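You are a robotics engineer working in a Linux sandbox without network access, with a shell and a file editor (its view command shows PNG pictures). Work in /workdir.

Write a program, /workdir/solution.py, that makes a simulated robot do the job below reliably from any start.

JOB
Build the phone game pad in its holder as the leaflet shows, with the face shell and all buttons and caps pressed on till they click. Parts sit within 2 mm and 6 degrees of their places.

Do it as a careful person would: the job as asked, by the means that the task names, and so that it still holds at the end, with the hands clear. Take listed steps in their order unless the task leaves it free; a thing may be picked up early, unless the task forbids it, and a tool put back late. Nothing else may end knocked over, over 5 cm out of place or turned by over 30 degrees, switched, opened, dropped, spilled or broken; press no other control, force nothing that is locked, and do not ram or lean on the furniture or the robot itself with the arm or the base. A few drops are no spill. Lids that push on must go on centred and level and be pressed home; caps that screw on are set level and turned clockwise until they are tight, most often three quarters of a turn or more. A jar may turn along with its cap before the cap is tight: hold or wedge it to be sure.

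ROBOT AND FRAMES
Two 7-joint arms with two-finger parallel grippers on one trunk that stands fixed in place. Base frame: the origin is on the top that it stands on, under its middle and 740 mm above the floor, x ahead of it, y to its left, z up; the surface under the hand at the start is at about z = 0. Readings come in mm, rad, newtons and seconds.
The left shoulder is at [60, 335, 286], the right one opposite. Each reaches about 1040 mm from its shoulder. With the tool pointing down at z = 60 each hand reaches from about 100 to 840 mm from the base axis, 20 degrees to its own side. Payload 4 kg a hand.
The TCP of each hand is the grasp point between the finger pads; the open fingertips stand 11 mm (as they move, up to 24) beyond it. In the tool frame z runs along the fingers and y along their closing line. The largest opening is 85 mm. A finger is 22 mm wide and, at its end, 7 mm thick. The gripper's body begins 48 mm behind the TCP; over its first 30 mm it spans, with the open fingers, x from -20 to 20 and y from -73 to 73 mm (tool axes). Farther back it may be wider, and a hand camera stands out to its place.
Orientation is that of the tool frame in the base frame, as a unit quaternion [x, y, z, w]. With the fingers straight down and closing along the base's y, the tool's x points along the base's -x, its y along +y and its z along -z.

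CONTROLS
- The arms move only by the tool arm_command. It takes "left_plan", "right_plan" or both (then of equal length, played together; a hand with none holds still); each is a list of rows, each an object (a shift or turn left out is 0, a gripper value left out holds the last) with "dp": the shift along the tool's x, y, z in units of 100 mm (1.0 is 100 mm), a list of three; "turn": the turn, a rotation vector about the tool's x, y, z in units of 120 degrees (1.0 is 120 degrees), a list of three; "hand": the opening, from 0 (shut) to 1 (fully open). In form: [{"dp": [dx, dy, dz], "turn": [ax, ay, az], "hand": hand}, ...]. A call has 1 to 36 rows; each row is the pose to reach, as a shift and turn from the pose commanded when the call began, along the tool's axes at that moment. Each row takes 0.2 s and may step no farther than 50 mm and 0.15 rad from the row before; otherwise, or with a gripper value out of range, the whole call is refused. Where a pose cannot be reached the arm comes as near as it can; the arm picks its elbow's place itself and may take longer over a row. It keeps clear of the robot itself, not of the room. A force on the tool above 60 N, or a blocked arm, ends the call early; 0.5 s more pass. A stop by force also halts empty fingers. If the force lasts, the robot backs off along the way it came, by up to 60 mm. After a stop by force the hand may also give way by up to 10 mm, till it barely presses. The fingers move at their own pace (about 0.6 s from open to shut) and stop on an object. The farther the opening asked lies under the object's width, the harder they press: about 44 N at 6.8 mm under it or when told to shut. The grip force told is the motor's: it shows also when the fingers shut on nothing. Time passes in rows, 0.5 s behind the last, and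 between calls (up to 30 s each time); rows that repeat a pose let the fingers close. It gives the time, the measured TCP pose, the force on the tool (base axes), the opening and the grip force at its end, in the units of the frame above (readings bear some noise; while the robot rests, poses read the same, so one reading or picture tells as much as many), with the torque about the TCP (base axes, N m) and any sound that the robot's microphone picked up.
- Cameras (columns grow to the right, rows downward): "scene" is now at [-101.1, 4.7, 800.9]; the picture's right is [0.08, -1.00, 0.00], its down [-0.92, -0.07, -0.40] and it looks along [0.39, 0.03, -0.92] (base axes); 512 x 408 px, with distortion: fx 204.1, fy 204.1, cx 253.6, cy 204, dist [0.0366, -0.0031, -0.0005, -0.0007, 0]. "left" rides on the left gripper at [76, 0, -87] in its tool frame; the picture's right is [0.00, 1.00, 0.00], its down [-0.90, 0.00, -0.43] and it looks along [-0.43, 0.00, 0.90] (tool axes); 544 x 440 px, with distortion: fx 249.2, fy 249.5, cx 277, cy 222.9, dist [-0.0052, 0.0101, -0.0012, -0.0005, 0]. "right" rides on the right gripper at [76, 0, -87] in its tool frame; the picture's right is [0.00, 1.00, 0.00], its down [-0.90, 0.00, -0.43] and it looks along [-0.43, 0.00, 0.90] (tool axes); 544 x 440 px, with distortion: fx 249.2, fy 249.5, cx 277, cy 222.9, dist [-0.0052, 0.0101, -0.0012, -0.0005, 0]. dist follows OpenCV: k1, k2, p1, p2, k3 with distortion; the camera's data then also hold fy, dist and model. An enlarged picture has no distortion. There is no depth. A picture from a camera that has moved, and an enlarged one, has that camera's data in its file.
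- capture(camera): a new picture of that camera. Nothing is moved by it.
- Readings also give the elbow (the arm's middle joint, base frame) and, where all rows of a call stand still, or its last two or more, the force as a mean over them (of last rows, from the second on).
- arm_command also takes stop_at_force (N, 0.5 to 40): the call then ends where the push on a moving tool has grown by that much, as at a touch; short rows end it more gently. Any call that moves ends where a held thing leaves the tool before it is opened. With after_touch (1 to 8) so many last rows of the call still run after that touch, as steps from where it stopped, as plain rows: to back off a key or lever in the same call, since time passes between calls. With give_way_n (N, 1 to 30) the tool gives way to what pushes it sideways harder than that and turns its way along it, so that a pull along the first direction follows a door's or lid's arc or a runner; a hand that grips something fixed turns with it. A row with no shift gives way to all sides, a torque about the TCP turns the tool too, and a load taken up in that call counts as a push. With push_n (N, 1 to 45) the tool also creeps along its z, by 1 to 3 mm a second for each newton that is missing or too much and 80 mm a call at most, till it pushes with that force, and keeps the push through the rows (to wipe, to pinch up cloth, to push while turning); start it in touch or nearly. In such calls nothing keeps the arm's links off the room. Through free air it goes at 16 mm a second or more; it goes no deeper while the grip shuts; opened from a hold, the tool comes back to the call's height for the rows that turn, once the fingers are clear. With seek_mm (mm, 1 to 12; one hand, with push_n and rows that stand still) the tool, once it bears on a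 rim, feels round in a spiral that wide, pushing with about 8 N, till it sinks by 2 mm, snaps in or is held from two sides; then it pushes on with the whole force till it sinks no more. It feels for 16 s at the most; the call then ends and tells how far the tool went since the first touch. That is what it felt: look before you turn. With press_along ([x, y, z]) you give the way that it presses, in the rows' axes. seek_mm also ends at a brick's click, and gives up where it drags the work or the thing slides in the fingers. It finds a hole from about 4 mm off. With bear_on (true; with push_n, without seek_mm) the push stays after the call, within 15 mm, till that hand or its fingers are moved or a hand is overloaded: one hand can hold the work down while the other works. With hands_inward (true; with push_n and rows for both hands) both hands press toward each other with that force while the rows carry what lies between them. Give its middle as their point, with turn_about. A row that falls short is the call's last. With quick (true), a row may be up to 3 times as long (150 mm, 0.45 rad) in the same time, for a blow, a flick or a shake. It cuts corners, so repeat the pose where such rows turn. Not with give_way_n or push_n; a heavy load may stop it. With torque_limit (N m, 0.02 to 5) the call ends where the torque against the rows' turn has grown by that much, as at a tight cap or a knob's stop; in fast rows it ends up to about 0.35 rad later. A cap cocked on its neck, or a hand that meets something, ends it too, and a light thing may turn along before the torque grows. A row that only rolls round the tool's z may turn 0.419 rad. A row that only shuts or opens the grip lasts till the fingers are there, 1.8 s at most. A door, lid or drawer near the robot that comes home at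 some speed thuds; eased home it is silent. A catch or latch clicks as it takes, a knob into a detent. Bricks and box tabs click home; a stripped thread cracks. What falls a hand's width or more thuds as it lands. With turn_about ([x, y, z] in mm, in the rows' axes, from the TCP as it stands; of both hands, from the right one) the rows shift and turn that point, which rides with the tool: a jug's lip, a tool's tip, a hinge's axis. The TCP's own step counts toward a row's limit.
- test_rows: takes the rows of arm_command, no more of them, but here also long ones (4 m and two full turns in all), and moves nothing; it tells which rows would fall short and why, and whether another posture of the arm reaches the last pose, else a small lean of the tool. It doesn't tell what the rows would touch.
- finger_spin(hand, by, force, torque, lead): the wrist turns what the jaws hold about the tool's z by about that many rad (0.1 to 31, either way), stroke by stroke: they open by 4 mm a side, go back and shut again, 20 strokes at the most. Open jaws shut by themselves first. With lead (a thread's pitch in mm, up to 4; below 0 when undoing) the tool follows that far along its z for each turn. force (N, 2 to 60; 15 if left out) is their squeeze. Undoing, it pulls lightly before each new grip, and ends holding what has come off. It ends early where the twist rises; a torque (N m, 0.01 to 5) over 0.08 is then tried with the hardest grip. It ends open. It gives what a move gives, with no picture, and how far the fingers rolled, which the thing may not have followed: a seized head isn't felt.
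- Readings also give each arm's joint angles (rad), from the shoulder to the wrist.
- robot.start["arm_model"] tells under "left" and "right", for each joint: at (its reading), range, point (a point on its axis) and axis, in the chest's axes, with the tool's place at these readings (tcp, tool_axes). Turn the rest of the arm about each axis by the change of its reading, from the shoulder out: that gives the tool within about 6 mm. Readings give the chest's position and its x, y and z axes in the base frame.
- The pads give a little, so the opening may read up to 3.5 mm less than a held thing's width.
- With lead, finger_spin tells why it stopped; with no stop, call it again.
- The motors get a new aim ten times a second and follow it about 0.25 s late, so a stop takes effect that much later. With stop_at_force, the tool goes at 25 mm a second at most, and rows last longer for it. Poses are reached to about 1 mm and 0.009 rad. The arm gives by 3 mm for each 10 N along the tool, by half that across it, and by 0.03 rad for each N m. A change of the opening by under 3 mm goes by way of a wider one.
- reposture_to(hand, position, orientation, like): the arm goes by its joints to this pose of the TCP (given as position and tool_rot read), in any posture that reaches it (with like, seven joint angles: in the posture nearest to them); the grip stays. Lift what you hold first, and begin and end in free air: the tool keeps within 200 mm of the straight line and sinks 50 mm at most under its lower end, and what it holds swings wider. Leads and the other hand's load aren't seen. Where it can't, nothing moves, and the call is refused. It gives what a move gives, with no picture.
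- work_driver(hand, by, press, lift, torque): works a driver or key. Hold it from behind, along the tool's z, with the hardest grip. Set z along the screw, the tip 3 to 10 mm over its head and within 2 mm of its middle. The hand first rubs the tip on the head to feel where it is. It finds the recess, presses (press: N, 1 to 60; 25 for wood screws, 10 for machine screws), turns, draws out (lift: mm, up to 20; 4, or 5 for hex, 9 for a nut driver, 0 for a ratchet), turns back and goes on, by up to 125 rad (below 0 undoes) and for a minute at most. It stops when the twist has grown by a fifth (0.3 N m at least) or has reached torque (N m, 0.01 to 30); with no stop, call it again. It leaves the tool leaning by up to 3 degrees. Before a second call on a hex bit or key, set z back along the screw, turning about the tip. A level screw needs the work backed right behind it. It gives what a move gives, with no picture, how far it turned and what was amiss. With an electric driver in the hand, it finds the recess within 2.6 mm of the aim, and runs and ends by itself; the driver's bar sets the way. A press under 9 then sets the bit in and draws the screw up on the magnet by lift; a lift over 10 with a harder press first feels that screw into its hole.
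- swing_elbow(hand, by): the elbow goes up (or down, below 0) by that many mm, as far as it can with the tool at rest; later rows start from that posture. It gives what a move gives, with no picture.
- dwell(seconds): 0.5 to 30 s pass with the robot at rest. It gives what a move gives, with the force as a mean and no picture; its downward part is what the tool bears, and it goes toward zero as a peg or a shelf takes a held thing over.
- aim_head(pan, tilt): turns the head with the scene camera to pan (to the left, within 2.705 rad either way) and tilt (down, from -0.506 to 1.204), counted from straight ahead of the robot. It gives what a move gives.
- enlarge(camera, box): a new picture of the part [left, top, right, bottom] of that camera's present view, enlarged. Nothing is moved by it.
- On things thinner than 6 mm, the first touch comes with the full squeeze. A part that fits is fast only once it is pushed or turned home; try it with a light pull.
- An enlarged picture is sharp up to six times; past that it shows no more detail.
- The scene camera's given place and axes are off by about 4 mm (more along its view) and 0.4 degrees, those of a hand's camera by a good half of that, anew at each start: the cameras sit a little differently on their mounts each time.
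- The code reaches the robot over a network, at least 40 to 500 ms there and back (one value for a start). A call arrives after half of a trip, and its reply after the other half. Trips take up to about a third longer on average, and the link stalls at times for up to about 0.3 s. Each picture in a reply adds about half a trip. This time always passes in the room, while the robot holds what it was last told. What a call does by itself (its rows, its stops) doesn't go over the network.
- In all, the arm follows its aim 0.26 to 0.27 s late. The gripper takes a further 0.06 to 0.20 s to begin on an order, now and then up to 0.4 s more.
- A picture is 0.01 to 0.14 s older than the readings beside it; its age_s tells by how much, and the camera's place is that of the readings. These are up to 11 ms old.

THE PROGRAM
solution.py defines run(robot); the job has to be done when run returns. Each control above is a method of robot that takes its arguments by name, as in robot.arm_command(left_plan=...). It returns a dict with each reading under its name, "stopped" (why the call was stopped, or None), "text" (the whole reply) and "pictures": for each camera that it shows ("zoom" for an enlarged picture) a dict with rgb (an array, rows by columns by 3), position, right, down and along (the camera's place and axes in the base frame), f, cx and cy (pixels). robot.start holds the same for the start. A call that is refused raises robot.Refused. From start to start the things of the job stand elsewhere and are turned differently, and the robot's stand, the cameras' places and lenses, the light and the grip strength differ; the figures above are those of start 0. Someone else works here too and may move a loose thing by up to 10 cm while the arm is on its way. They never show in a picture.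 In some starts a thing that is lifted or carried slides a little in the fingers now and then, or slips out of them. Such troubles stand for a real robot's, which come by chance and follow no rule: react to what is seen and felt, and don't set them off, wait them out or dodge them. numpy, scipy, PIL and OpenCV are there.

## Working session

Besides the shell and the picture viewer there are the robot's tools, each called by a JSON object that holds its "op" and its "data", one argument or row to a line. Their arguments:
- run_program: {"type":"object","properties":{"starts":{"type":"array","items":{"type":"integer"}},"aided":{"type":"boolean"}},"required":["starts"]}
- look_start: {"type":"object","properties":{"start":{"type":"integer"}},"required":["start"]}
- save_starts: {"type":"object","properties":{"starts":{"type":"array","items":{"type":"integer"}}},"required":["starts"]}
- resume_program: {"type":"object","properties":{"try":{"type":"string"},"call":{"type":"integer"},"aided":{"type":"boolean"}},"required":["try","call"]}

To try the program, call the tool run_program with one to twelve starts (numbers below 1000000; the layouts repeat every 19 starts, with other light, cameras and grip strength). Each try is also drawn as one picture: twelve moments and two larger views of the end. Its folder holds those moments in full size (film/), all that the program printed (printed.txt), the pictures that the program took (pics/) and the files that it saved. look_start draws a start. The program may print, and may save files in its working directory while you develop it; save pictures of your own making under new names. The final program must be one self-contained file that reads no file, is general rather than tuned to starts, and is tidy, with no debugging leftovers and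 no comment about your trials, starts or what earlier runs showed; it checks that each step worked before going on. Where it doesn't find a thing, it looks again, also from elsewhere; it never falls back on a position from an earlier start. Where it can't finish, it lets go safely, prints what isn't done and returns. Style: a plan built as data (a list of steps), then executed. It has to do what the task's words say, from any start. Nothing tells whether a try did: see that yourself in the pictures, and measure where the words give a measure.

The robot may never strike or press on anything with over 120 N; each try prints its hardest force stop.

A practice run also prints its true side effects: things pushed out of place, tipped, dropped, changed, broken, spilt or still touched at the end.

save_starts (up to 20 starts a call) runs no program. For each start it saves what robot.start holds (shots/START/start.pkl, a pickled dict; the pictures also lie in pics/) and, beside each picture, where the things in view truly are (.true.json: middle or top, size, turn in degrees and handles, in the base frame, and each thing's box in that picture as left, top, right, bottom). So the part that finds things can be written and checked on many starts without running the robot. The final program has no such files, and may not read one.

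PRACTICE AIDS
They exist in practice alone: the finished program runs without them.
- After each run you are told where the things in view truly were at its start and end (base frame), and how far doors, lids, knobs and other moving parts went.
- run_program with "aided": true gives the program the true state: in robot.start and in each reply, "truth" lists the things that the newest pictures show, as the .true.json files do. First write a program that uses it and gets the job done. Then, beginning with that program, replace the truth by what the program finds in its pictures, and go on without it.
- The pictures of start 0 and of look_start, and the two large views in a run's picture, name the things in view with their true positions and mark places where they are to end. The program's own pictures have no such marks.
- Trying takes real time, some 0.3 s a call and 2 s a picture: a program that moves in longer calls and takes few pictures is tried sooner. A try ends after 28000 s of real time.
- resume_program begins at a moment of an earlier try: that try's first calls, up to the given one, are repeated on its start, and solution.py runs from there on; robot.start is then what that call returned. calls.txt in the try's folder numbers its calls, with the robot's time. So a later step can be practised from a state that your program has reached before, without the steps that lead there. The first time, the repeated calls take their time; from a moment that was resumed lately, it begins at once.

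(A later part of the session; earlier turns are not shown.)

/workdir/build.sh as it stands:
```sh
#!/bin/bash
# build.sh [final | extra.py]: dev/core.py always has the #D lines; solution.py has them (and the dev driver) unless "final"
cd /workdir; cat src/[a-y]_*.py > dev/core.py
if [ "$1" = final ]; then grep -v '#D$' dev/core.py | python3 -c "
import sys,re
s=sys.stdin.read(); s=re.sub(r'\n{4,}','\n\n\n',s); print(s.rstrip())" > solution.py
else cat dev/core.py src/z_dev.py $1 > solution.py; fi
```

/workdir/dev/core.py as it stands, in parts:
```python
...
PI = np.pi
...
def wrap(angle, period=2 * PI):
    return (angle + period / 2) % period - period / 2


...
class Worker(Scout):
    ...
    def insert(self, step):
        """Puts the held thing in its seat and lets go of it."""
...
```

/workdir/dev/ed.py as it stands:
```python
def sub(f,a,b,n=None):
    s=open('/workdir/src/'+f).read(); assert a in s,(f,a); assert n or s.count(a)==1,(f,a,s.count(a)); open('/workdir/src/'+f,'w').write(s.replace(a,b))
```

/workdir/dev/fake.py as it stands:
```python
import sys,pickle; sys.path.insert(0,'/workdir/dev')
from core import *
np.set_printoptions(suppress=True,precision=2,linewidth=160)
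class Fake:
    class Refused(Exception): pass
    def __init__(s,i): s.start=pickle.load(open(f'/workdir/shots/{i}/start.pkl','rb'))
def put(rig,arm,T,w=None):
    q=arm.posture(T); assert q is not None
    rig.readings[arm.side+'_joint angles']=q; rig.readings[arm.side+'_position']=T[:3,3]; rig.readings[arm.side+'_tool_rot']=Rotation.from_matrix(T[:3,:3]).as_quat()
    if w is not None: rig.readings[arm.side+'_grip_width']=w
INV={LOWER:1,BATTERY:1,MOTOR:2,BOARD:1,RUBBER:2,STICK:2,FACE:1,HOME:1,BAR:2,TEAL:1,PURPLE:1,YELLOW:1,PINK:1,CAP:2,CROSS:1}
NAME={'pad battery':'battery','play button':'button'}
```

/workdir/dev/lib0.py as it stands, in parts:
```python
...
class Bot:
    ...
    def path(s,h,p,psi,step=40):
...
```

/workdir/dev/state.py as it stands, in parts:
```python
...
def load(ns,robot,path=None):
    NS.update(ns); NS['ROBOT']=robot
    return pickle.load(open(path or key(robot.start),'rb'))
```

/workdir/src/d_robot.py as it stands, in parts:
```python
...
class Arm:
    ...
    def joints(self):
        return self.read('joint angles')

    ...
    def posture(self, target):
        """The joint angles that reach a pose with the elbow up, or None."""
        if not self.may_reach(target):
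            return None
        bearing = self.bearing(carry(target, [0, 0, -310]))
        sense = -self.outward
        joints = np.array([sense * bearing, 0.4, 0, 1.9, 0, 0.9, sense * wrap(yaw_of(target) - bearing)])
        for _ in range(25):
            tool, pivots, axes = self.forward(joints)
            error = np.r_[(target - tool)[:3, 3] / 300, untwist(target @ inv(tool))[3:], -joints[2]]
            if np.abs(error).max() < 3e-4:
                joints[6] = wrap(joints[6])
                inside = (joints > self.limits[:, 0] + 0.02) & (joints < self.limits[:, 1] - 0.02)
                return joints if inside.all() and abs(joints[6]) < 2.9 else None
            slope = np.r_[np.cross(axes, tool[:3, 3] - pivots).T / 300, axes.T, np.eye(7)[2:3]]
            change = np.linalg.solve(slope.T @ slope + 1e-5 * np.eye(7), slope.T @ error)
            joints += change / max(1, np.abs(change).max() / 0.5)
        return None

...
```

```bash
cd /workdir; sed -n 1,270p src/g_work.py | cut -c1-200
```

```text
# ---------------------------------------------------------------- looking round

class Scout:
    """Moves the arms about and finds out where things are."""

    def __init__(self, rig):
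        self.rig = rig
        self.table = self.planner = None
        self.lens = None              # the head camera's view
        self.head = np.eye(4)         # the correction of its place
        self.held = None              # the thing in a hand, with its grip

    def travel(self, arm, target):
        """Takes the tool to a pose by a clear route, with the other arm out of the way."""
        self.park(self.rig.other(arm))
        self.drive(arm, target)

    def drive(self, arm, target):
        thing, load = None, None
        if self.held and self.held[1].arm is arm:
            thing, grip = self.held
            load = carry(inv(grip.hold), thing.shape.body.corners)
        route = self.planner.route(arm, target, load, thing)
        for joints in route[:-1]:
            arm.swing(joints, arm.forward(joints)[0])
        if np.abs(route[-1] - arm.joints).max() > 0.01:
            arm.swing(route[-1], target)

    def park(self, arm):
        if np.abs(arm.joints - arm.parked).max() > 0.05:
            self.drive(arm, arm.forward(arm.parked)[0])

    def head_pictures(self):
        """The table in enlarged pictures of the head camera."""
        self.rig.call('aim_head', pan=0.0, tilt=1.1)
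        self.lens = View(self.rig.call('capture', camera='scene')['pictures']['scene'])
        cells = [spots(rounded(290, 335, 0, x, y), 0) for x in (620, 350, 80) for y in range(-660, 661, 330)]
        return [self.rig.enlarge('scene', self.lens, cell) for cell in cells]

    def overhead(self, views):
        return Overhead(views, MAST + [s for arm in self.rig.arms for s in arm.solids(arm.joints)])

    def set_up(self):
        """Finds the fixed things, calibrates the cameras on the holder and looks for the parts."""
        for arm in self.rig.arms:
            target = pose(arm.base[0] + 270, arm.base[1], 430) @ DOWN
            arm.parked = arm.posture(target)
            arm.swing(arm.parked, target)
        pictures = self.head_pictures()
        hiding = MAST + [s for arm in self.rig.arms for s in arm.solids(arm.joints)]
        self.table = Table(Overhead([View(p) for p in pictures], hiding))
        close = self.rig.enlarge('scene', self.lens, carry(self.table.holder, spots(rounded(230, 140), 12)))
        self.planner = Planner(self.rig, self.table)
        for arm in self.rig.arms:
            arm.parked = self.planner.waiting_posture(arm)
        for arm in self.rig.arms[::-1]:
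            if not (self.calibrate(arm, 0.0) or self.calibrate(arm, 0.3)):
                raise Trouble('the %s camera does not show the holder well' % arm.side)
        holder = self.rig.arms[0].holder
        self.head, _, shares = calibrate([View(close)], HOLDER, holder, np.zeros(6), 0.002)
        log('head', untwist(self.head) * [1, 1, 1, 1e3, 1e3, 1e3], shares)  #D
        views = [View(p, self.head) for p in pictures]
        self.table = self.planner.table = Table(Overhead(views, hiding))
        self.table.holder = holder
        self.table.find_parts(Overhead(views, hiding))
        log('missing', [s.name for s in self.table.missing()])  #D
        self.explore(list(self.table.missing()))
        for t in self.table.loose:  #D
            log(t.shape.name, t.place[:3, 3].round(), np.degrees(yaw_of(t.place)).round())  #D

    def calibrate(self, arm, turn):
        """Finds how the hand's camera sits on its mount, and where this arm has the holder; tells whether it has."""
        holder, views, tools = self.table.holder, [], []
        bearing = arm.bearing(holder[:, 3]) + turn
        for roll, height, aside in ((-2.3, 190, 50), (-1.4, 90, -20), (-0.5, 170, -50), (0.5, 90, 20), (1.4, 150, 60),
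                                    (2.3, 110, -40)):
            yaws = bearing + roll + np.array([0, 0.3, -0.3, 0.6, -0.6])
            tool = self.planner.viewpoint(arm, holder[:3, 3] + [0, 0, 12], height, yaws, aside)
            if tool is not None:
                self.travel(arm, tool)
                views.append(arm.look(carry(holder, spots(rounded(215, 125), 12))))
                tools.append(arm.tool)
        if len(views) < 3:
            return False
        slope = np.vstack([np.c_[tool[:3, :3], np.eye(3, 2)] for tool in tools])
        gaps = np.concatenate([(tool - view.told)[:3, 3] for tool, view in zip(tools, views)])
        arm.offset = pose(*np.linalg.lstsq(slope, gaps, rcond=None)[0][3:])
        for view in views:
            view.camera = view.told = arm.offset @ view.told
        arm.correction, arm.holder, shares = calibrate(views, HOLDER, holder, (20, 20, 0, 0, 0, 0.1))
        log(arm.side, 'calibrated', arm.offset[:2, 3], untwist(arm.correction) * [1, 1, 1, 1e3, 1e3, 1e3], arm.holder[:2, 3], np.degrees(yaw_of(arm.holder)), shares)  #D
        if shares.min() < 0.45:
            return False
        mounts = [inv(tool) @ view.told @ arm.correction for tool, view in zip(tools, views)]
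        arm.mount = mounts[0] @ twist(np.mean([untwist(inv(mounts[0]) @ m) for m in mounts], 0))
        around = carry(arm.holder, rim(rounded(240, 150), 0, gap=5)[:, :3])
        arm.mat = np.median(tints_of(np.hstack([view.sample(view.project(around)[None], view.rgb) for view in views])[0]), 0)
        self.table.holder = arm.holder
        return True

    def look_round(self, point):
        """Looks for missing parts round a point of the table, with a hand's camera."""
        for arm in sorted(self.rig.arms, key=lambda a: norm(point[:2] - a.base)):
            bearing = arm.bearing(point)
            tool = self.planner.viewpoint(arm, point, 190, bearing + np.array([0, 0.8, -0.8, 1.6, -1.6, 2.4, -2.4]))
            if tool is not None and self.visit(arm, tool):
                self.table.find_parts(self.overhead([arm.look(spots(circle(150, *point[:2]), 0))]))
                return

    def visit(self, arm, tool):
        """Goes to a viewpoint; tells whether there was a way."""
        try:
            self.travel(arm, tool)
        except Refusal:
            return False
        return True

    def explore(self, shapes):
        """Looks into the places not yet seen until none of these shapes is missing."""
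        table = self.table
        table.unseen &= ~footprints(table.fixed() + [arm.solids(arm.parked)[0] for arm in self.rig.arms], 8)
        while any(table.missing()[shape] for shape in shapes):
            open_cells = ndimage.binary_erosion(table.unseen, iterations=3)
            if not open_cells.any():
                return
            weight = cv2.GaussianBlur(np.float32(open_cells), (0, 0), 25) * open_cells * (1.2 - CELL_X / AHEAD)
            cell = np.unravel_index(weight.argmax(), weight.shape)
            point = np.array([CELL_X[cell], CELL_Y[cell], 5.0])
            log('explore', point, [s.name for s in table.missing()])  #D
            self.look_round(point)
            table.unseen &= np.hypot(CELL_X - point[0], CELL_Y - point[1]) > 35

    def survey(self):
        """Looks again where the loose parts lie, as far as the head camera shows the table; gives its view."""
        for arm in self.rig.arms:
            self.park(arm)
        view, table = self.overhead([View(p, self.head) for p in self.head_pictures()]), self.table
        before, table.loose = table.loose, [thing for thing in table.loose if thing.astray]
        hidden, table.unseen = ~ndimage.binary_erosion(view.free, iterations=5), table.mat.copy()
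        table.find_parts(view)
        for old in before:
            there = [thing for thing in table.loose if old.overlaps(thing)]
            if not there and table.missing()[old.shape] and (hidden & footprints([old.body], 0)).any():
                table.loose.append(old)
            elif there and there[0].shape is old.shape and apart(there[0].place, old.place) < 5:
                there[0].doubtful = old.doubtful
        log('survey: missing', [s.name for s in table.missing()])  #D
        return view

    def views_round(self, shape, point, reach):
        """Pictures from several sides of the space within reach of a point, each with its odds for the shape."""
        def viewpoints(arm):
            tools = (self.planner.viewpoint(arm, point, point[2] + 45 + 1.3 * reach, yaws, slants=(0.5, 0.35, 0.15))
                     for yaws in arm.bearing(point) + np.add.outer([-2.1, 0, 2.1], [0, 0.4, -0.4, 0.8, -0.8]))
            return arm, [tool for tool in tools if tool is not None]

        arm, tools = max(map(viewpoints, self.rig.arms), key=lambda v: len(v[1]) - norm(point[:2] - v[0].base) / 1000)
        views = []
        for tool in tools:
            if self.visit(arm, tool):
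                if arm.width < WIDEST - 5:
                    arm.open_to(WIDEST)
                view = arm.look(np.vstack([spots(circle(reach, *point[:2]), point[2] + z) for z in (-10, 10)]))
                known = silhouette(view, [solid.corners for solid in view.blockers[:4] + self.table.distractions()])
                view.odds = np.minimum(odds_of(view, shape, arm.mat), 2 - 2 * np.float32(known))
                views.append(view)
        return views

    def examine(self, shape, point, reach=0):
        """Looks for a part that lies anyhow at a point or within reach of it; gives it, or None."""
        for span in [reach] * (reach > 0) + [shape.radius + 14]:
            views = self.views_round(shape, point, span)
            if len(views) < 2:
                return None
            point, strength = gather(views, shape, point, span, self.table.fixed(finely=True))
            log('gather', len(RECORD) - len(views), len(views), shape.name, point, strength)  #D
            if strength < 0.1:
                return None
        place, match = attitude(views, shape, point)
        log('attitude', carry(place, shape.middle), 'tilt', np.degrees(tilt_of(place)), 'up', place[:3, 2], 'match', match)  #D
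        return self.table.thing_at(shape, place) if match > 0.3 else None

    def track(self, shape, point, near=False):
        """Looks for a part that has fallen or toppled: at a point, round it, on the holder, then all over the table."""
        def leads():
            if near:
                yield point, 0
            yield point * [1, 1, 0] + [0, 0, 10], 110
            if norm(point[:2] - self.table.holder[:2, 3]) > 20:
                yield self.table.holder[:3, 3] + [0, 0, 25], 110
            for blob in self.survey().blobs(shape, 3):
                yield blob, 30

        self.table.upset.add(shape)
        for lead, reach in leads():
            if not self.table.missing()[shape]:
                return
            thing = self.examine(shape, lead, reach)
            if thing:
                return self.table.loose.append(thing)

    def find(self, shape):
        """The known things of a shape, after looking for them if there are none."""
        for search_more in (lambda: None, lambda: self.explore([shape]), lambda: self.track(shape, self.table.holder[:3, 3]),
                            lambda: self.explore([shape])):
            search_more()
            things = [t for t in self.table.loose if t.shape is shape]
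            if things:
                return things
        raise Trouble('no %s is to be found' % shape.name)

    def inspect(self, arm, thing):
        """Measures a loose thing from close by; tells whether it stands there."""
        shape = thing.shape
        view = arm.look(carry(thing.place, shape.body.corners * [1 + 12 / shape.radius, 1 + 12 / shape.radius, 1]))
        guesses = [pose(*thing.place[:2, 3], z, yaw_of(thing.place)) for z in {0.0, shape.rest}]
        try:
            place, share = max((recognise(view, shape, g, 12, 0.2) for g in guesses), key=lambda f: f[1])
        except Trouble:
            return False
        log('inspect', len(RECORD) - 1, shape.name, place[:3, 3], np.degrees(yaw_of(place)), 'moved', apart(place, thing.place), 'share', share)  #D
        if share > 0.55:
            thing.place = place
        return share > 0.55

    def look_again(self, thing):
        """Looks for a thing that is not where or as it was thought to be."""
        table, point = self.table, thing.place[:3, 3] * [1, 1, 0] + [0, 0, 5]
        table.loose.remove(thing)
        table.mistaken = table.mistaken[-3:] + [thing]
        self.look_round(point)
        if table.missing()[thing.shape]:
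            self.track(thing.shape, point)


# ---------------------------------------------------------------- doing the job

class Worker(Scout):
    """Carries the plan out."""

    def __init__(self, rig):
        super().__init__(rig)
        self.banned = []              # arms with the poses at which their grips have failed
        self.shaken = False           # whether something may have fallen on the pad

    def choose(self, things, step):
        """The thing to take next and the grip; also tells whether that grip serves for the seat."""
        things = sorted(things, key=lambda t: apart(t.place, self.table.holder))
        for thing in things:
            grip = self.planner.direct_grip(thing, step, self.banned)
            if grip:
                return thing, grip, True
        for thing in things:
            grip = self.planner.any_grip(thing, self.banned)
            if grip:
                return thing, grip, False
        self.banned = []
        raise Trouble('no hand can get at the %s' % step.shape.name)

    def approach(self, thing, grip):
        """Brings the hand over a thing and measures it from there; tells whether the grip still suits."""
        hover, before = drawn_back(self.planner.tool_at(thing, grip)), thing.place
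        log('grip', grip.arm.side, hover[:3, 3], np.degrees(yaw_of(hover)), 'opening', grip.opening, 'hold', untwist(grip.hold @ DOWN))  #D
        self.travel(grip.arm, hover)
        grip.arm.open_to(min(WIDEST, grip.width + 30) if thing.shape.large else grip.opening)
        if not self.inspect(grip.arm, thing):
            self.look_again(thing)
            return False
        tool, solids = self.planner.tool_at(thing, grip), self.planner.obstacles(grip.arm, thing)
        return (apart(before, thing.place) < 6 and abs(wrap(yaw_of(before) - yaw_of(thing.place))) < 0.3
```

```bash
cd /workdir; sed -n 270,530p src/g_work.py | cut -c1-200; cat src/z_dev.py; cat tmp/exp_tip.py; cat dev/t_stray.py
```

```text
        return (apart(before, thing.place) < 6 and abs(wrap(yaw_of(before) - yaw_of(thing.place))) < 0.3
                and self.planner.approach_room(tool, grip.width, grip.opening, solids) > 0.5)

    def pick(self, thing, grip):
        """Takes a thing that has just been measured, and lifts it."""
        arm, tool, slack = grip.arm, self.planner.tool_at(thing, grip), 1.5 * thing.astray
        self.banned.append((arm, tool))
        arm.move(drawn_back(tool, 22), width=grip.opening)
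        arm.settle(drawn_back(tool, 22))
        touched = arm.feel(tool, 4, 3)
        if not touched and norm((arm.tool - tool)[:3, 3]) > 0.9:
            touched = arm.feel(tool, 4)
        log('at grip', touched, untwist(inv(tool) @ arm.tool) * [1, 1, 1, 57, 57, 57], arm.read('ft_force'))  #D
        if norm((arm.tool - tool)[:3, 3]) > (1.4 + slack if touched else 2.5):
            raise Trouble('something is in the way of the fingers')
        arm.open_to(grip.width - 7)
        log('shut', arm.width, arm.read('finger_force'), untwist(inv(tool) @ arm.tool) * [1, 1, 1, 57, 57, 57])  #D
        if not grip.width - 3.5 < arm.width < grip.width + 1.5 + slack:
            arm.open_to(grip.opening)
            raise Trouble('the fingers did not get the %s' % thing.shape.name)
        shift = untwist(inv(arm.tool) @ thing.place @ pose(yaw=grip.turn) @ grip.hold)
        self.held = thing, grip._replace(hold=grip.hold @ pose(-shift[0], 0, -shift[2]), turn=0.0)
        self.table.loose.remove(thing)
        self.banned.pop()
        arm.move(pose(z=12) @ arm.tool, 6)
        arm.move(drawn_back(tool))

    def slid(self):
        """How far the held thing has shifted in the fingers."""
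        thing, grip = self.held
        place, corners = grip.arm.tool @ inv(grip.hold), thing.shape.body.corners
        view = grip.arm.look(carry(place, corners * 1.3))
        view.camera = grip.arm.tool @ grip.arm.mount
        seen, share = fit(view, thing.shape, place, (1, 1, 0, 0, 0, 0.03), (2, 1.2, 0.8, 0.5, 0.4))
        log('in hand', len(RECORD) - 1, untwist(inv(grip.arm.tool) @ seen @ grip.hold)[[0, 1, 5]] * [1, 1, 57], 'share', share, 'width', grip.arm.width)  #D
        RECORD[-1] = RECORD[-1][:5] + (view.camera,) + RECORD[-1][6:] + (thing.shape.name, place)  #D
        return norm(carry(seen, corners) - carry(place, corners)).max() if share > 0.45 else np.inf

    def let_go(self, spare):
        thing, grip = self.held
        self.held = None
        grip.arm.open_to(grip.width + spare)

    def set_down(self, step):
        """Sets the held thing down on a free part of the mat."""
        thing, grip = self.held
        arm, place = grip.arm, self.planner.free_place(thing, grip, step)
        tool = place @ grip.hold
        log('set down', place[:3, 3], 'tilt', np.degrees(tilt_of(place)), 'lean', 180 - np.degrees(tilt_of(tool)))  #D
        self.travel(arm, pose(z=25) @ drawn_back(tool, 40))
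        arm.move(pose(z=14) @ tool)
        arm.feel(pose(z=-6) @ tool, 2.5, 1.2)
        log('on mat', (arm.tool - tool)[:3, 3], arm.read('ft_force'))  #D
        middle = carry(arm.tool @ inv(grip.hold), thing.shape.middle)
        self.let_go(8)
        self.table.loose.append(Thing(thing.shape, pose(*middle[:2], 0, yaw_of(place)), doubtful=thing.astray))
        arm.move(drawn_back(arm.tool, 10), 5)
        arm.move(pose(z=25) @ drawn_back(tool, 40))

    def rescue(self, thing, step):
        """Takes a thing that is astray and stands it on the mat, or turns it toward that."""
        grip = self.planner.stray_grip(thing, self.banned)
        if not grip:
            self.banned = []
            raise Trouble('no hand can get at the fallen %s' % thing.shape.name)
        log('stray grip', grip.arm.side, self.planner.tool_at(thing, grip)[:3, 3], 'width', grip.width, grip.opening, 'lean', 180 - np.degrees(tilt_of(thing.place @ grip.hold)))  #D
        self.travel(grip.arm, drawn_back(self.planner.tool_at(thing, grip)))
        self.pick(thing, grip)
        self.set_down(step)

    def insert(self, step):
        """Puts the held thing in its seat and lets go of it."""
        def proud():
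            return (arm.tool - tool)[2, 3] > step.let_go + max(1.3, 0.25 * step.depth)

        def lean_on():
            arm.move(drawn_back(arm.tool, -2.5), 1)
            log('leant', untwist(inv(tool) @ arm.tool) * [1, 1, 1, 57, 57, 57], arm.read('ft_force'))  #D

        thing, grip = self.held
        arm, seat = grip.arm, self.table.seat(step)
        tool = arm.holder @ seat @ grip.hold
        tool = pose(*getattr(self, 'test', (0, 0))) @ tool  #D
        self.travel(arm, drawn_back(tool, 40))
        if self.slid() > 2:
            raise Trouble('the %s has slid in the fingers' % thing.shape.name)
        deep = thing.shape.tip + fingertip(grip.width) - grip.hold[2, 3]
        arm.settle(drawn_back(tool, step.depth + 4))
        log('over seat', untwist(inv(tool) @ arm.tool) * [1, 1, 1, 57, 57, 57])  #D
        self.rig.sounds = []
        touched = arm.feel(drawn_back(tool, step.let_go + deep if step.let_go else -4), 8, 1.5)
        log('in seat', touched, untwist(inv(tool) @ arm.tool) * [1, 1, 1, 57, 57, 57], arm.read('ft_force'), 'deep', deep)  #D
        for remedy in (lean_on, arm.seek, lean_on):
            if proud():
                remedy()
        if proud():
            raise Trouble('the %s does not go in' % thing.shape.name)
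        if apart(arm.tool, tool) > 0.7 and not step.press:
            arm.aim = arm.tool
            arm.settle(pose(z=(arm.tool - tool)[2, 3]) @ tool, 0.5)
            log('centred', untwist(inv(tool) @ arm.tool) * [1, 1, 1, 57, 57, 57], arm.read('ft_force'))  #D
        self.table.built[step] = seat
        self.let_go(3.5)
        arm.move(drawn_back(arm.tool, 10), 5)
        arm.move(drawn_back(tool, 40))

    def press(self, arm, step):
        """Presses a part with the shut fingers; tells whether it has clicked."""
        def clicked():
            return self.rig.sounds.count('snap') > self.rig.sounds.count('pop')

        top = arm.holder @ self.table.built[step] @ pose(z=step.shape.height + fingertip(0))
        top = pose(*top[:3, 3], yaw_of(arm.tool)) @ DOWN
        arm.open_to(0)
        arm.settle(drawn_back(top, 10), 0.6)
        for force in (step.press, 2 * step.press):
            arm.feel(top @ pose(z=0.4 * force + 2), force, 1)
            log('press', force, untwist(inv(top) @ arm.tool)[:3], arm.read('ft_force'))  #D
            if clicked() or (arm.tool - top)[2, 3] > 4.5:
                break
        arm.move(drawn_back(top, 40))
        return clicked()

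    def sits(self, arm, step):
        """Looks whether a step's part is in its place."""
        shape, place = step.shape, arm.holder @ self.table.built[step]
        view = arm.look(carry(place, shape.body.corners * (1 + 14 / shape.radius)))
        seen, share = fit(view, shape, place, UPRIGHT, (2, 1.2, 0.8, 0.5, 0.4))
        log('placed', len(RECORD) - 1, untwist(inv(place) @ seen)[[0, 1, 5]] * [1, 1, 57], share)  #D
        RECORD[-1] += (shape.name, place)  #D
        good = share > 0.5 and apart(seen, place) < 1.9 and abs(wrap(yaw_of(seen) - yaw_of(place))) < 0.09
        if good and shape.large:
            self.table.built[step] = inv(arm.holder) @ seen
        return good

    def take_back(self, step):
        """Counts a step as not done, and finds out how its part lies."""
        seat = self.table.holder @ self.table.built.pop(step)
        self.track(step.shape, carry(seat, step.shape.middle), near=True)

    def review(self):
        """Looks whether the parts that lie open and loose on the pad are still in their places."""
        for step in list(self.table.built)[::-1]:
            if step.press or step.shape.large:
                break
            point = (self.table.holder @ self.table.built[step])[:3, 3]
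            for arm in sorted(self.rig.arms, key=lambda a: norm(point[:2] - a.base)):
                tool = self.planner.viewpoint(arm, point, 90, arm.bearing(point) + np.array([0, 1, -1]))
                if tool is not None:
                    self.travel(arm, tool)
                    arm.open_to(WIDEST)
                    if not self.sits(arm, step):
                        return self.take_back(step)
                    break
        self.shaken = False

    def fit_in(self, step):
        """Puts the held thing in its seat, presses it on if it has to click, and checks it."""
        arm = self.held[1].arm
        self.insert(step)
        clicked = not step.press or self.press(arm, step)
        arm.open_to(WIDEST if step.shape.large else 40)
        if not (self.sits(arm, step) or step.press) or not clicked:
            print('TAKE BACK', clicked)  #D
            self.take_back(step)

    def advance(self):
        """Does the next thing that brings the plan on."""
        table, pending = self.table, self.table.pending()
        things = self.find(pending[0].shape)
        for thing, step in product(table.loose, pending):
            if thing.astray and thing.shape is step.shape:
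                return self.rescue(thing, step)
        for thing in things:
            if thing.doubtful:
                table.loose.remove(thing)
                return self.track(thing.shape, carry(thing.place, thing.shape.middle), near=True)
        if self.shaken:
            return self.review()
        thing, grip, direct = self.choose(things, pending[0])
        if self.approach(thing, grip):
            self.pick(thing, grip)
            (self.fit_in if direct else self.set_down)(pending[0])

    def recover(self, trouble):
        """Gets the hands free and clear after something went wrong, and finds out how things lie."""
        thing, grip = self.held or (None, None)
        if thing and isinstance(trouble, Slip):
            log('SLIP at', grip.arm.tool[:3, 3], self.rig.readings['clock'])  #D
            self.let_go(10)
        for arm in self.rig.arms:
            if arm.tool[2, 3] < 95:
                arm.move(pose(z=95 - arm.tool[2, 3]) @ arm.tool, 8)
        if self.held:
            self.set_down(next(step for step in self.table.pending() if step.shape is thing.shape))
        elif thing:
            self.shaken |= apart(grip.arm.tool, self.table.holder) < 130 + thing.shape.radius
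            self.track(thing.shape, grip.arm.tool[:3, 3])
        else:
            for stray in [t for t in self.table.loose if t.astray]:
                self.table.loose.remove(stray)
                self.track(stray.shape, carry(stray.place, stray.shape.middle), near=True)
            self.survey()

    def work(self):
        """Does the steps of the plan in their order."""
        tries, trouble = Counter(), None
        while self.table.pending():
            step = self.table.pending()[0]
            self.checkpoint(step, tries)  #D
            tries[step] += 1
            if tries[step] > 25:
                raise trouble or Trouble('the %s does not come to its place' % step.shape.name)
            try:
                if trouble:
                    self.recover(trouble)
                    trouble = None
                self.advance()
            except Trouble as error:
                trouble = error
                print('TROUBLE', error)  #D

    def checkpoint(self, step, tries):  #D
        if not tries[step]:  #D
            import state  #D
            state.save(globals(), self, PLAN.index(step))  #D
            print('---', PLAN.index(step), step.shape.name, self.rig.readings['clock'], 'call', self.rig.calls)  #D

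    def finish(self):
        """Sets down what is still held and takes the hands clear."""
        if self.held:
            try:
                self.recover(None)
            except Trouble:
                if self.held:
                    arm = self.held[1].arm
                    arm.feel(pose(z=-arm.tool[2, 3]) @ arm.tool, 3, 5)
                    self.let_go(10)
                    arm.move(drawn_back(arm.tool))
        for arm in self.rig.arms:
            self.park(arm)


def run(robot):
    worker = Worker(Rig(robot))
    for stage in (lambda: (worker.set_up(), worker.work()), worker.finish):
        try:
            stage()
        except Trouble as trouble:
            print('Stopped:', trouble)
    left = worker.table.pending() if worker.table else PLAN
    print('Not done: ' + ', '.join(step.shape.name for step in left) if left else 'The game pad is built.')


def run(robot):
    import sys, pickle, traceback
    sys.path.insert(0, '/workdir/dev')
    import state
    try:
        if robot.start['clock'] > 0:
            worker, first = state.load(globals(), robot)
            KEYS.update(robot.start)
            worker.rig.readings.update(robot.start)
        else:
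            worker, first = Worker(Rig(robot)), 0
            worker.set_up()
        if 'experiment' in globals():
            return experiment(worker, first)
        worker.work()
        worker.finish()
        print('DONE', worker.rig.readings['clock'])
    finally:
        pickle.dump(RECORD, open('record.pkl', 'wb'))


def tap(w, cases):
    """records every examination with the truth"""
    orig = w.views_round
    def views_round(shape, point, reach):
        views = orig(shape, point, reach)
        arm = [a for a in w.rig.arms if np.abs(a.joints - a.parked).max() > 0.05][0]
        tr = w.rig.call('capture', camera=arm.side).get('truth', [])
        name = 'play button' if shape in (TEAL, PURPLE, YELLOW, PINK) else shape.name
        c = sorted([t for t in tr if name.split()[0] in t['name']], key=lambda t: norm(np.array(t['centre']) - point))
        c = [(t['name'], t['centre'], t.get('yaw'), t.get('tilt')) for t in c[:2]]
        log('truth', c[:1])
        pack = lambda ss: [dict(vars(s)) for s in ss]
        cases.append(dict(shape=shape.name, point=point, reach=reach, mat=arm.mat, truth=c, fixed=pack(w.table.fixed(True)), dis=pack(w.table.distractions()),
                          views=[dict(rgb=v.rgb, camera=v.camera, f=v.f, centre=v.centre, blockers=pack(v.blockers)) for v in views]))
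        return views
    w.views_round = views_round


def experiment(w, first):
    import pickle, traceback
    cases, table = [], w.table
    tap(w, cases)
    steps = {s.shape: s for s in PLAN}
    sets = [(TEAL, CAP, MOTOR), (BAR, CROSS, STICK), (HOME, STICK, YELLOW), (MOTOR, PINK, CROSS), (PURPLE, BAR, CAP), (HOME, BATTERY, BAR)]
    import os
    n = int(os.getcwd().split('start')[-1]) if 'start' in os.getcwd() else 0
    for k, shape in enumerate(sets[n % 6]):
        try:
            print('=====', shape.name)
            thing = min((t for t in table.loose if t.shape is shape), key=lambda t: apart(t.place, table.holder))
            table.loose.remove(thing)
            thing = w.examine(shape, carry(thing.place, shape.middle)) or thing
            table.loose.append(thing)
            for fake in range(1 + (k + n) % 2):
                m = pose(*shape.middle)
                if fake == 0:
                    thing.place = thing.place @ m @ (DOWN if shape is not MOTOR else lean(PI)) @ inv(m)
                else:
                    c = carry(thing.place, shape.middle); up = thing.place[:3, 2]
                    axis = np.cross(up, [0, 0, 1]); axis /= norm(axis)
                    thing.place = pose(*c) @ twist([0, 0, 0, *axis * -2 * (PI / 2 - tilt_of(thing.place))]) @ twist([0, 0, 0, 0, 0, PI]) @ pose(*-c) @ thing.place
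                thing.astray = True
                print('-- tip')
                w.rescue(thing, steps[shape])
                thing = table.loose.pop()
                w.track(shape, carry(thing.place, shape.middle), near=True)
                thing = table.loose[-1]
                if not thing.astray:
                    break
            for _ in range(3):
                if not thing.astray:
                    break
                print('-- right')
                w.rescue(thing, steps[shape])
                thing = table.loose.pop()
                w.track(shape, carry(thing.place, shape.middle), near=True)
                thing = table.loose[-1]
        except Exception as e:
            print('ERR', repr(e), traceback.format_exc()[-400:])
            if w.held:
                w.let_go(10)
            for arm in w.rig.arms:
                if arm.tool[2, 3] < 95:
                    arm.move(pose(z=95 - arm.tool[2, 3]) @ arm.tool, 8)
    pickle.dump(cases, open('cases.pkl', 'wb'))
    print('.\n' * 40)
from t_dry import *
rng=np.random.default_rng(0)
for i in map(int,sys.argv[1:]):
    for shape,turn,tilt in ((TEAL,0,90),(BAR,PI/2,90),(CAP,0,63),(CROSS,PI/4,55),(STICK,0,90),(MOTOR,0,90),(HOME,PI/2,180)):
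        W=make(i,True); T=W.table; t=next(t for t in T.loose if t.shape is shape); T.loose.remove(t)
        P=pose(*t.place[:2,3],0,rng.uniform(0,6.28))@lean(np.radians(tilt))@pose(yaw=turn)
        t=T.thing_at(shape,pose(z=-carry(P,shape.points)[:,2].min())@P); T.loose.append(t); t0=time.time()
        print('--',i,shape.name,t.place[:2,3])
        try: W.rescue(t,next(s for s in PLAN if s.shape is shape))
        except Trouble as e: print('FAIL',e)
        print('   cpu %.1f'%(time.time()-t0),[a.joints for a in W.rig.arms if np.abs(a.joints-a.parked).max()>.05])
```

```bash
cd /workdir; cat dev/t_dry.py | cut -c1-200; ./build.sh; cd dev; time python3 t_stray.py 0 2>&1 | cut -c1-200 | head -40
```

```text
from fake import *
import core,time
SH={s.name:s for s in INV}
def make(i,verbose=False):
    mat,tall,holder,stands,loose,unseen=pickle.load(open(f'data/world{i}.pkl','rb'))
    W=Worker(Rig(Fake(i))); T=Table.__new__(Table); T.mat,T.tall,T.holder,T.stands,T.unseen=mat,tall,holder,stands,unseen; T.built={};T.mistaken=[];T.upset=set()
    T.loose=[Thing(SH[n],P) for n,P in loose]; W.table=T; W.planner=Planner(W.rig,T); rig=W.rig; W.clock=clock=[0]
    def swing(a,q,t):
        clock[0]+=np.abs(q-a.joints).max()/.4+1; rig.readings[a.side+'_joint angles']=q; setp(a,t)
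    def setp(a,t): a.aim=t; rig.readings[a.side+'_position']=t[:3,3]; rig.readings[a.side+'_tool_rot']=Rotation.from_matrix(t[:3,:3]).as_quat()
    def send(a,poses,width=None,**k):
        clock[0]+=.2*len(poses)+.7; q=a.posture(poses[-1]); 
        if q is not None: rig.readings[a.side+'_joint angles']=q
        setp(a,poses[-1])
        if width is not None: rig.readings[a.side+'_grip_width']=width+(7 if W.held is None and getattr(W,'closing',0) else 0)
    Arm.swing=swing; Arm.send=send; W.inspect=lambda a,t:True; W.slid=lambda:0; W.sits=lambda a,s:True; W.press=lambda a,s:True
    op=W.pick
    def pick(t,g):
        W.closing=1; op(t,g); W.closing=0
    W.pick=pick
    core.log=(lambda *w:print(*w) if w[0] in('grip','set down','stray grip') else 0) if verbose else (lambda *w:None)
    for a in rig.arms: a.holder=holder
    for a in rig.arms:
        a.parked=W.planner.waiting_posture(a); swing(a,a.parked,a.forward(a.parked)[0])
    return W
def dry(i,verbose=False):
    W=make(i,verbose); T=W.table; ev=[]; ch=W.choose
    def choose(th,step):
        t,g,d=ch(th,step); tilt=np.degrees(np.arccos(-g.hold[2,2]))
        ev.append(g.arm.side[0].upper()+('' if d else '*%s(t%d)'%(t.shape.name[:5],tilt))+('' if g.opening-g.width>9 else '!')); return t,g,d
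    W.choose=choose; t0=time.time()
    while T.pending():
        st=T.pending()[0]
        try: W.advance()
        except Trouble as e: ev.append('[FAIL %s: %s]'%(st.shape.name,e)); W.held=None; T.built[st]=T.seat(st)
    print(i,'sim %d s cpu %d s'%(W.clock[0],time.time()-t0),' '.join(ev),flush=True)
if __name__=='__main__':
    v='-v' in sys.argv
    for i in [int(a) for a in sys.argv[1:] if a!='-v']: dry(i,v)
Traceback (most recent call last):
  File "/workdir/dev/t_stray.py", line 5, in <module>
    W=make(i,True); T=W.table; t=next(t for t in T.loose if t.shape is shape); T.loose.remove(t)
  File "/workdir/dev/t_dry.py", line 5, in make
    mat,tall,holder,stands,loose,unseen=pickle.load(open(f'data/world{i}.pkl','rb'))
                                                    ~~~~^^^^^^^^^^^^^^^^^^^^^^^^^^^
FileNotFoundError: [Errno 2] No such file or directory: 'data/world0.pkl'
real	0m1.110s
user	0m1.074s
sys	0m0.212s
```

```bash
cd /workdir; time python3 dev/t_stray.py 0 2>&1 | cut -c1-200 | head -40; cat dev/fake.py; python3 - <<'E'
import pickle,numpy as np
s=pickle.load(open('shots/0/start.pkl','rb'))
for k,v in s['arm_model']['left'].items(): print(k,np.round(v,2).tolist())
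E
```

```text
-- 0 teal button [477.16  43.62]
stray grip left [467.9   32.88  25.39] width 10 20 lean 5.156620156177411
set down [ 398.71 -187.3     1.2 ] tilt 13.84337984382268 lean 70.99999999999999
   cpu 6.6 [array([ 0.99,  1.17,  0.  ,  2.35,  0.  , -1.62,  0.  ])]
-- 0 shoulder bar [399.  89.]
stray grip left [397.25 103.08  25.39] width 22 32 lean 5.1566201561773255
set down [478.79  84.75   0.72] tilt 13.843379843822628 lean 71.0
   cpu 2.2 [array([-0.23,  1.19,  0.  ,  2.4 , -1.97,  1.39, -2.7 ])]
-- 0 thumb cap [ 313. -384.]
stray grip right [ 320.98 -381.9    26.69] width 18 28 lean 17.188733853924674
set down [463.5 115.5   0. ] tilt 0.0 lean 45.811266146075326
   cpu 1.3 [array([ 0.83,  0.74, -0.  ,  2.24,  0.  , -0.64, -0.  ])]
-- 0 direction cross [448. -93.]
stray grip right [458.86 -91.87  25.39] width 22.5 32.5 lean 5.156620156177439
set down [463.5 115.5   0. ] tilt 0.0 lean 49.84337984328485
   cpu 1.5 [array([ 0.83,  0.78, -0.  ,  2.27,  0.  , -0.78, -0.  ])]
-- 0 stick module [484. -21.]
stray grip right [488.62 -32.08  36.9 ] width 16 26 lean 0.0
set down [477.91 209.44   2.56] tilt 18.999999999999975 lean 70.99999999999999
   cpu 5.7 [array([ 0.91,  1.11,  0.  ,  2.19,  0.  , -1.39,  0.  ])]
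-- 0 rumble motor [541. 331.]
stray grip left [552.48 323.94  26.69] width 24 34 lean 17.188733853924674
set down [461.98 117.93   3.54] tilt 36.188733853924695 lean 71.0
   cpu 2.1 [array([-0.33,  1.2 ,  0.  ,  2.47, -1.93,  1.4 , -2.62])]
-- 0 home button [412. -47.]
stray grip right [407.55 -41.36  25.39] width 8 18 lean 5.156620156177411
set down [397.54 -65.47   9.24] tilt 103.8433798438226 lean 70.99999999999999
   cpu 2.4 [array([-0.25,  1.26,  0.  ,  2.5 , -1.86,  1.37, -2.51])]
import sys,pickle; sys.path.insert(0,'/workdir/dev')
from core import *
np.set_printoptions(suppress=True,precision=2,linewidth=160)
class Fake:
    class Refused(Exception): pass
    def __init__(s,i): s.start=pickle.load(open(f'/workdir/shots/{i}/start.pkl','rb'))
def put(rig,arm,T,w=None):
    q=arm.posture(T); assert q is not None
    rig.readings[arm.side+'_joint angles']=q; rig.readings[arm.side+'_position']=T[:3,3]; rig.readings[arm.side+'_tool_rot']=Rotation.from_matrix(T[:3,:3]).as_quat()
    if w is not None: rig.readings[arm.side+'_grip_width']=w
INV={LOWER:1,BATTERY:1,MOTOR:2,BOARD:1,RUBBER:2,STICK:2,FACE:1,HOME:1,BAR:2,TEAL:1,PURPLE:1,YELLOW:1,PINK:1,CAP:2,CROSS:1}
NAME={'pad battery':'battery','play button':'button'}
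at [-0.08, 0.3, -0.68, 1.49, 0.19, 1.42, 2.54]
range [[-3.05, 3.05], [-2.2, 2.2], [-3.05, 3.05], [0.03, 2.53], [-3.05, 3.05], [-2.04, 2.04], [-3.05, 3.05]]
point [[60.0, 330.0, -128.3], [59.6, 335.4, 0.0], [120.1, 346.6, 201.3], [177.8, 346.2, 403.7], [343.7, 223.7, 373.5], [429.7, 163.9, 357.5], [429.6, 163.7, 190.0]]
axis [[0.0, 0.0, -1.0], [-0.08, 1.0, 0.0], [0.29, 0.02, 0.96], [0.54, 0.82, -0.18], [0.81, -0.56, -0.15], [0.57, 0.82, 0.0], [0.0, -0.0, -1.0]]
real	0m23.008s
user	0m22.983s
sys	0m0.180s
Traceback (most recent call last):
  File "<stdin>", line 3, in <module>
numpy._core._exceptions._UFuncOutputCastingError: Cannot cast ufunc 'multiply' output from dtype('float64') to dtype('bool') with casting rule 'same_kind'
```

```bash
cd /workdir; cat dev/ed.py; python3 - <<'E'
import sys; sys.path.insert(0,'dev')
from ed import sub
sub('src/d_robot.py','''                joints[6] = wrap(joints[6])
                inside''','''                if np.cos(joints[4]) < 0:
                    joints[4:] = joints[4] + PI, -joints[5], joints[6] + PI
                joints[4:] = wrap(joints[4:])
                inside''')
E
./build.sh tmp/exp_tip.py; python3 dev/t_stray.py 0 2>&1 | cut -c1-200 | grep cpu; cat dev/state.py; cat dev/rec.py
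```

```text
def sub(f,a,b,n=None):
    s=open('/workdir/src/'+f).read(); assert a in s,(f,a); assert n or s.count(a)==1,(f,a,s.count(a)); open('/workdir/src/'+f,'w').write(s.replace(a,b))
   cpu 4.8 [array([ 0.99,  1.17,  0.  ,  2.35,  0.  , -1.62,  0.  ])]
   cpu 2.3 [array([-0.23,  1.19,  0.  ,  2.4 , -1.97,  1.39, -2.7 ])]
   cpu 1.3 [array([ 0.83,  0.74, -0.  ,  2.24,  0.  , -0.64, -0.  ])]
   cpu 1.4 [array([ 0.83,  0.78, -0.  ,  2.27,  0.  , -0.78, -0.  ])]
   cpu 5.7 [array([ 0.91,  1.11,  0.  ,  2.19,  0.  , -1.39,  0.  ])]
   cpu 1.9 [array([-0.33,  1.2 ,  0.  ,  2.47, -1.93,  1.4 , -2.62])]
   cpu 2.2 [array([-0.25,  1.26,  0.  ,  2.5 , -1.86,  1.37, -2.51])]
import pickle,os,io
NS={}
def lookup(name): return NS[name]
def step(k): return NS['PLAN'][k]
class P(pickle.Pickler):
    def reducer_override(s,o):
        if isinstance(o,type) and NS.get(o.__name__) is o and o.__module__ not in ('collections','numpy','builtins') and not o.__module__.startswith('scipy'): return lookup,(o.__name__,)
        if type(o) is NS['Shape']: return lookup,([k for k,v in NS.items() if v is o][0],)
        if type(o) is NS['Step']: return step,(NS['PLAN'].index(o),)
        if type(o).__name__=='Robot': return lookup,('ROBOT',)
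        return NotImplemented
def key(r): return open('/workdir/dev/resume.txt').read().strip()
def save(ns,worker,extra):
    NS.update(ns)
    keep=worker.rig.readings; worker.rig.readings={k:v for k,v in keep.items() if k!='pictures'}
    with open('state%s.pkl'%extra,'wb') as f: P(f).dump((worker,extra))
    worker.rig.readings=keep
def load(ns,robot,path=None):
    NS.update(ns); NS['ROBOT']=robot
    return pickle.load(open(path or key(robot.start),'rb'))
"""rec.py RUN idx... : sheet of recorded views with the expected shape drawn"""
import sys,pickle; sys.path.insert(0,'/workdir/dev')
from core import *
from show import sheet
SH={s.name:s for s in (LOWER,BOARD,FACE,BATTERY,MOTOR,STICK,RUBBER,CAP,CROSS,BAR,HOME,TEAL,PURPLE,YELLOW,PINK,HOLDER)}
def load(run):
    import glob
    return pickle.load(open(glob.glob(f'/workdir/runs/{run}*/record.pkl')[0],'rb'))
def view_of(r):
    side,tool,width,rgb,told,cam,f,c=r[:8]
    v=View({'rgb':rgb,'right':cam[:3,0],'down':cam[:3,1],'along':cam[:3,2],'position':cam[:3,3],'f':f,'cx':c[0],'cy':c[1]})
    v.told=told; v.blockers=[s.at(tool) for s in hand_model(round(width)).solids]; return v
def draw(im,v,shape,place,col=(255,0,0)):
    p,_=visible_edges(v,shape,place)
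    for u in v.project(carry(place,p)): cv2.circle(im,tuple(np.int32(u*16)),10,col,-1,cv2.LINE_AA,4)
if __name__=='__main__':
    R=load(sys.argv[1]); ims=[]
    raw='-r' in sys.argv
    for k in [int(a) for a in sys.argv[2:] if a[0]!='-']:
        r=R[k]; v=view_of(r); im=(255*(v.rgb/255.)**0.8).astype(np.uint8)
        if len(r)>8 and not raw: draw(im,v,SH[r[8]],r[9])
        cv2.putText(im,str(k),(4,16),0,.6,(255,255,0),2); ims.append(im)
    sheet(ims,'/workdir/tmp/rec.png',3 if len(ims)>4 else 2)Traceback (most recent call last):
  File "<stdin>", line 3, in <module>
  File "/workdir/dev/ed.py", line 2, in sub
    s=open('/workdir/src/'+f).read(); assert a in s,(f,a); assert n or s.count(a)==1,(f,a,s.count(a)); open('/workdir/src/'+f,'w').write(s.replace(a,b))
      ~~~~^^^^^^^^^^^^^^^^^^^
FileNotFoundError: [Errno 2] No such file or directory: '/workdir/src/src/d_robot.py'
```

```bash
cd /workdir; python3 - <<'E'
import sys; sys.path.insert(0,'dev')
from ed import sub
sub('d_robot.py','''                joints[6] = wrap(joints[6])
                inside''','''                if np.cos(joints[4]) < 0:
                    joints[4:] = joints[4] + PI, -joints[5], joints[6] + PI
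                joints[4:] = wrap(joints[4:])
                inside''')
E
./build.sh tmp/exp_tip.py; python3 dev/t_stray.py 0 2>&1 | cut -c1-200 | grep cpu
```

```text
   cpu 5.9 [array([ 0.99,  1.17,  0.  ,  2.35,  0.  , -1.62,  0.  ])]
   cpu 7.2 [array([-0.23,  1.19,  0.  ,  2.4 ,  1.18, -1.39,  0.44])]
   cpu 1.4 [array([ 0.83,  0.74, -0.  ,  2.24,  0.  , -0.64, -0.  ])]
   cpu 1.6 [array([ 0.83,  0.78, -0.  ,  2.27,  0.  , -0.78, -0.  ])]
   cpu 4.1 [array([ 0.91,  1.11,  0.  ,  2.19,  0.  , -1.39,  0.  ])]
   cpu 2.5 [array([-0.33,  1.2 ,  0.  ,  2.47,  1.21, -1.4 ,  0.52])]
   cpu 5.6 [array([-0.25,  1.26,  0.  ,  2.5 ,  1.28, -1.37,  0.63])]
```

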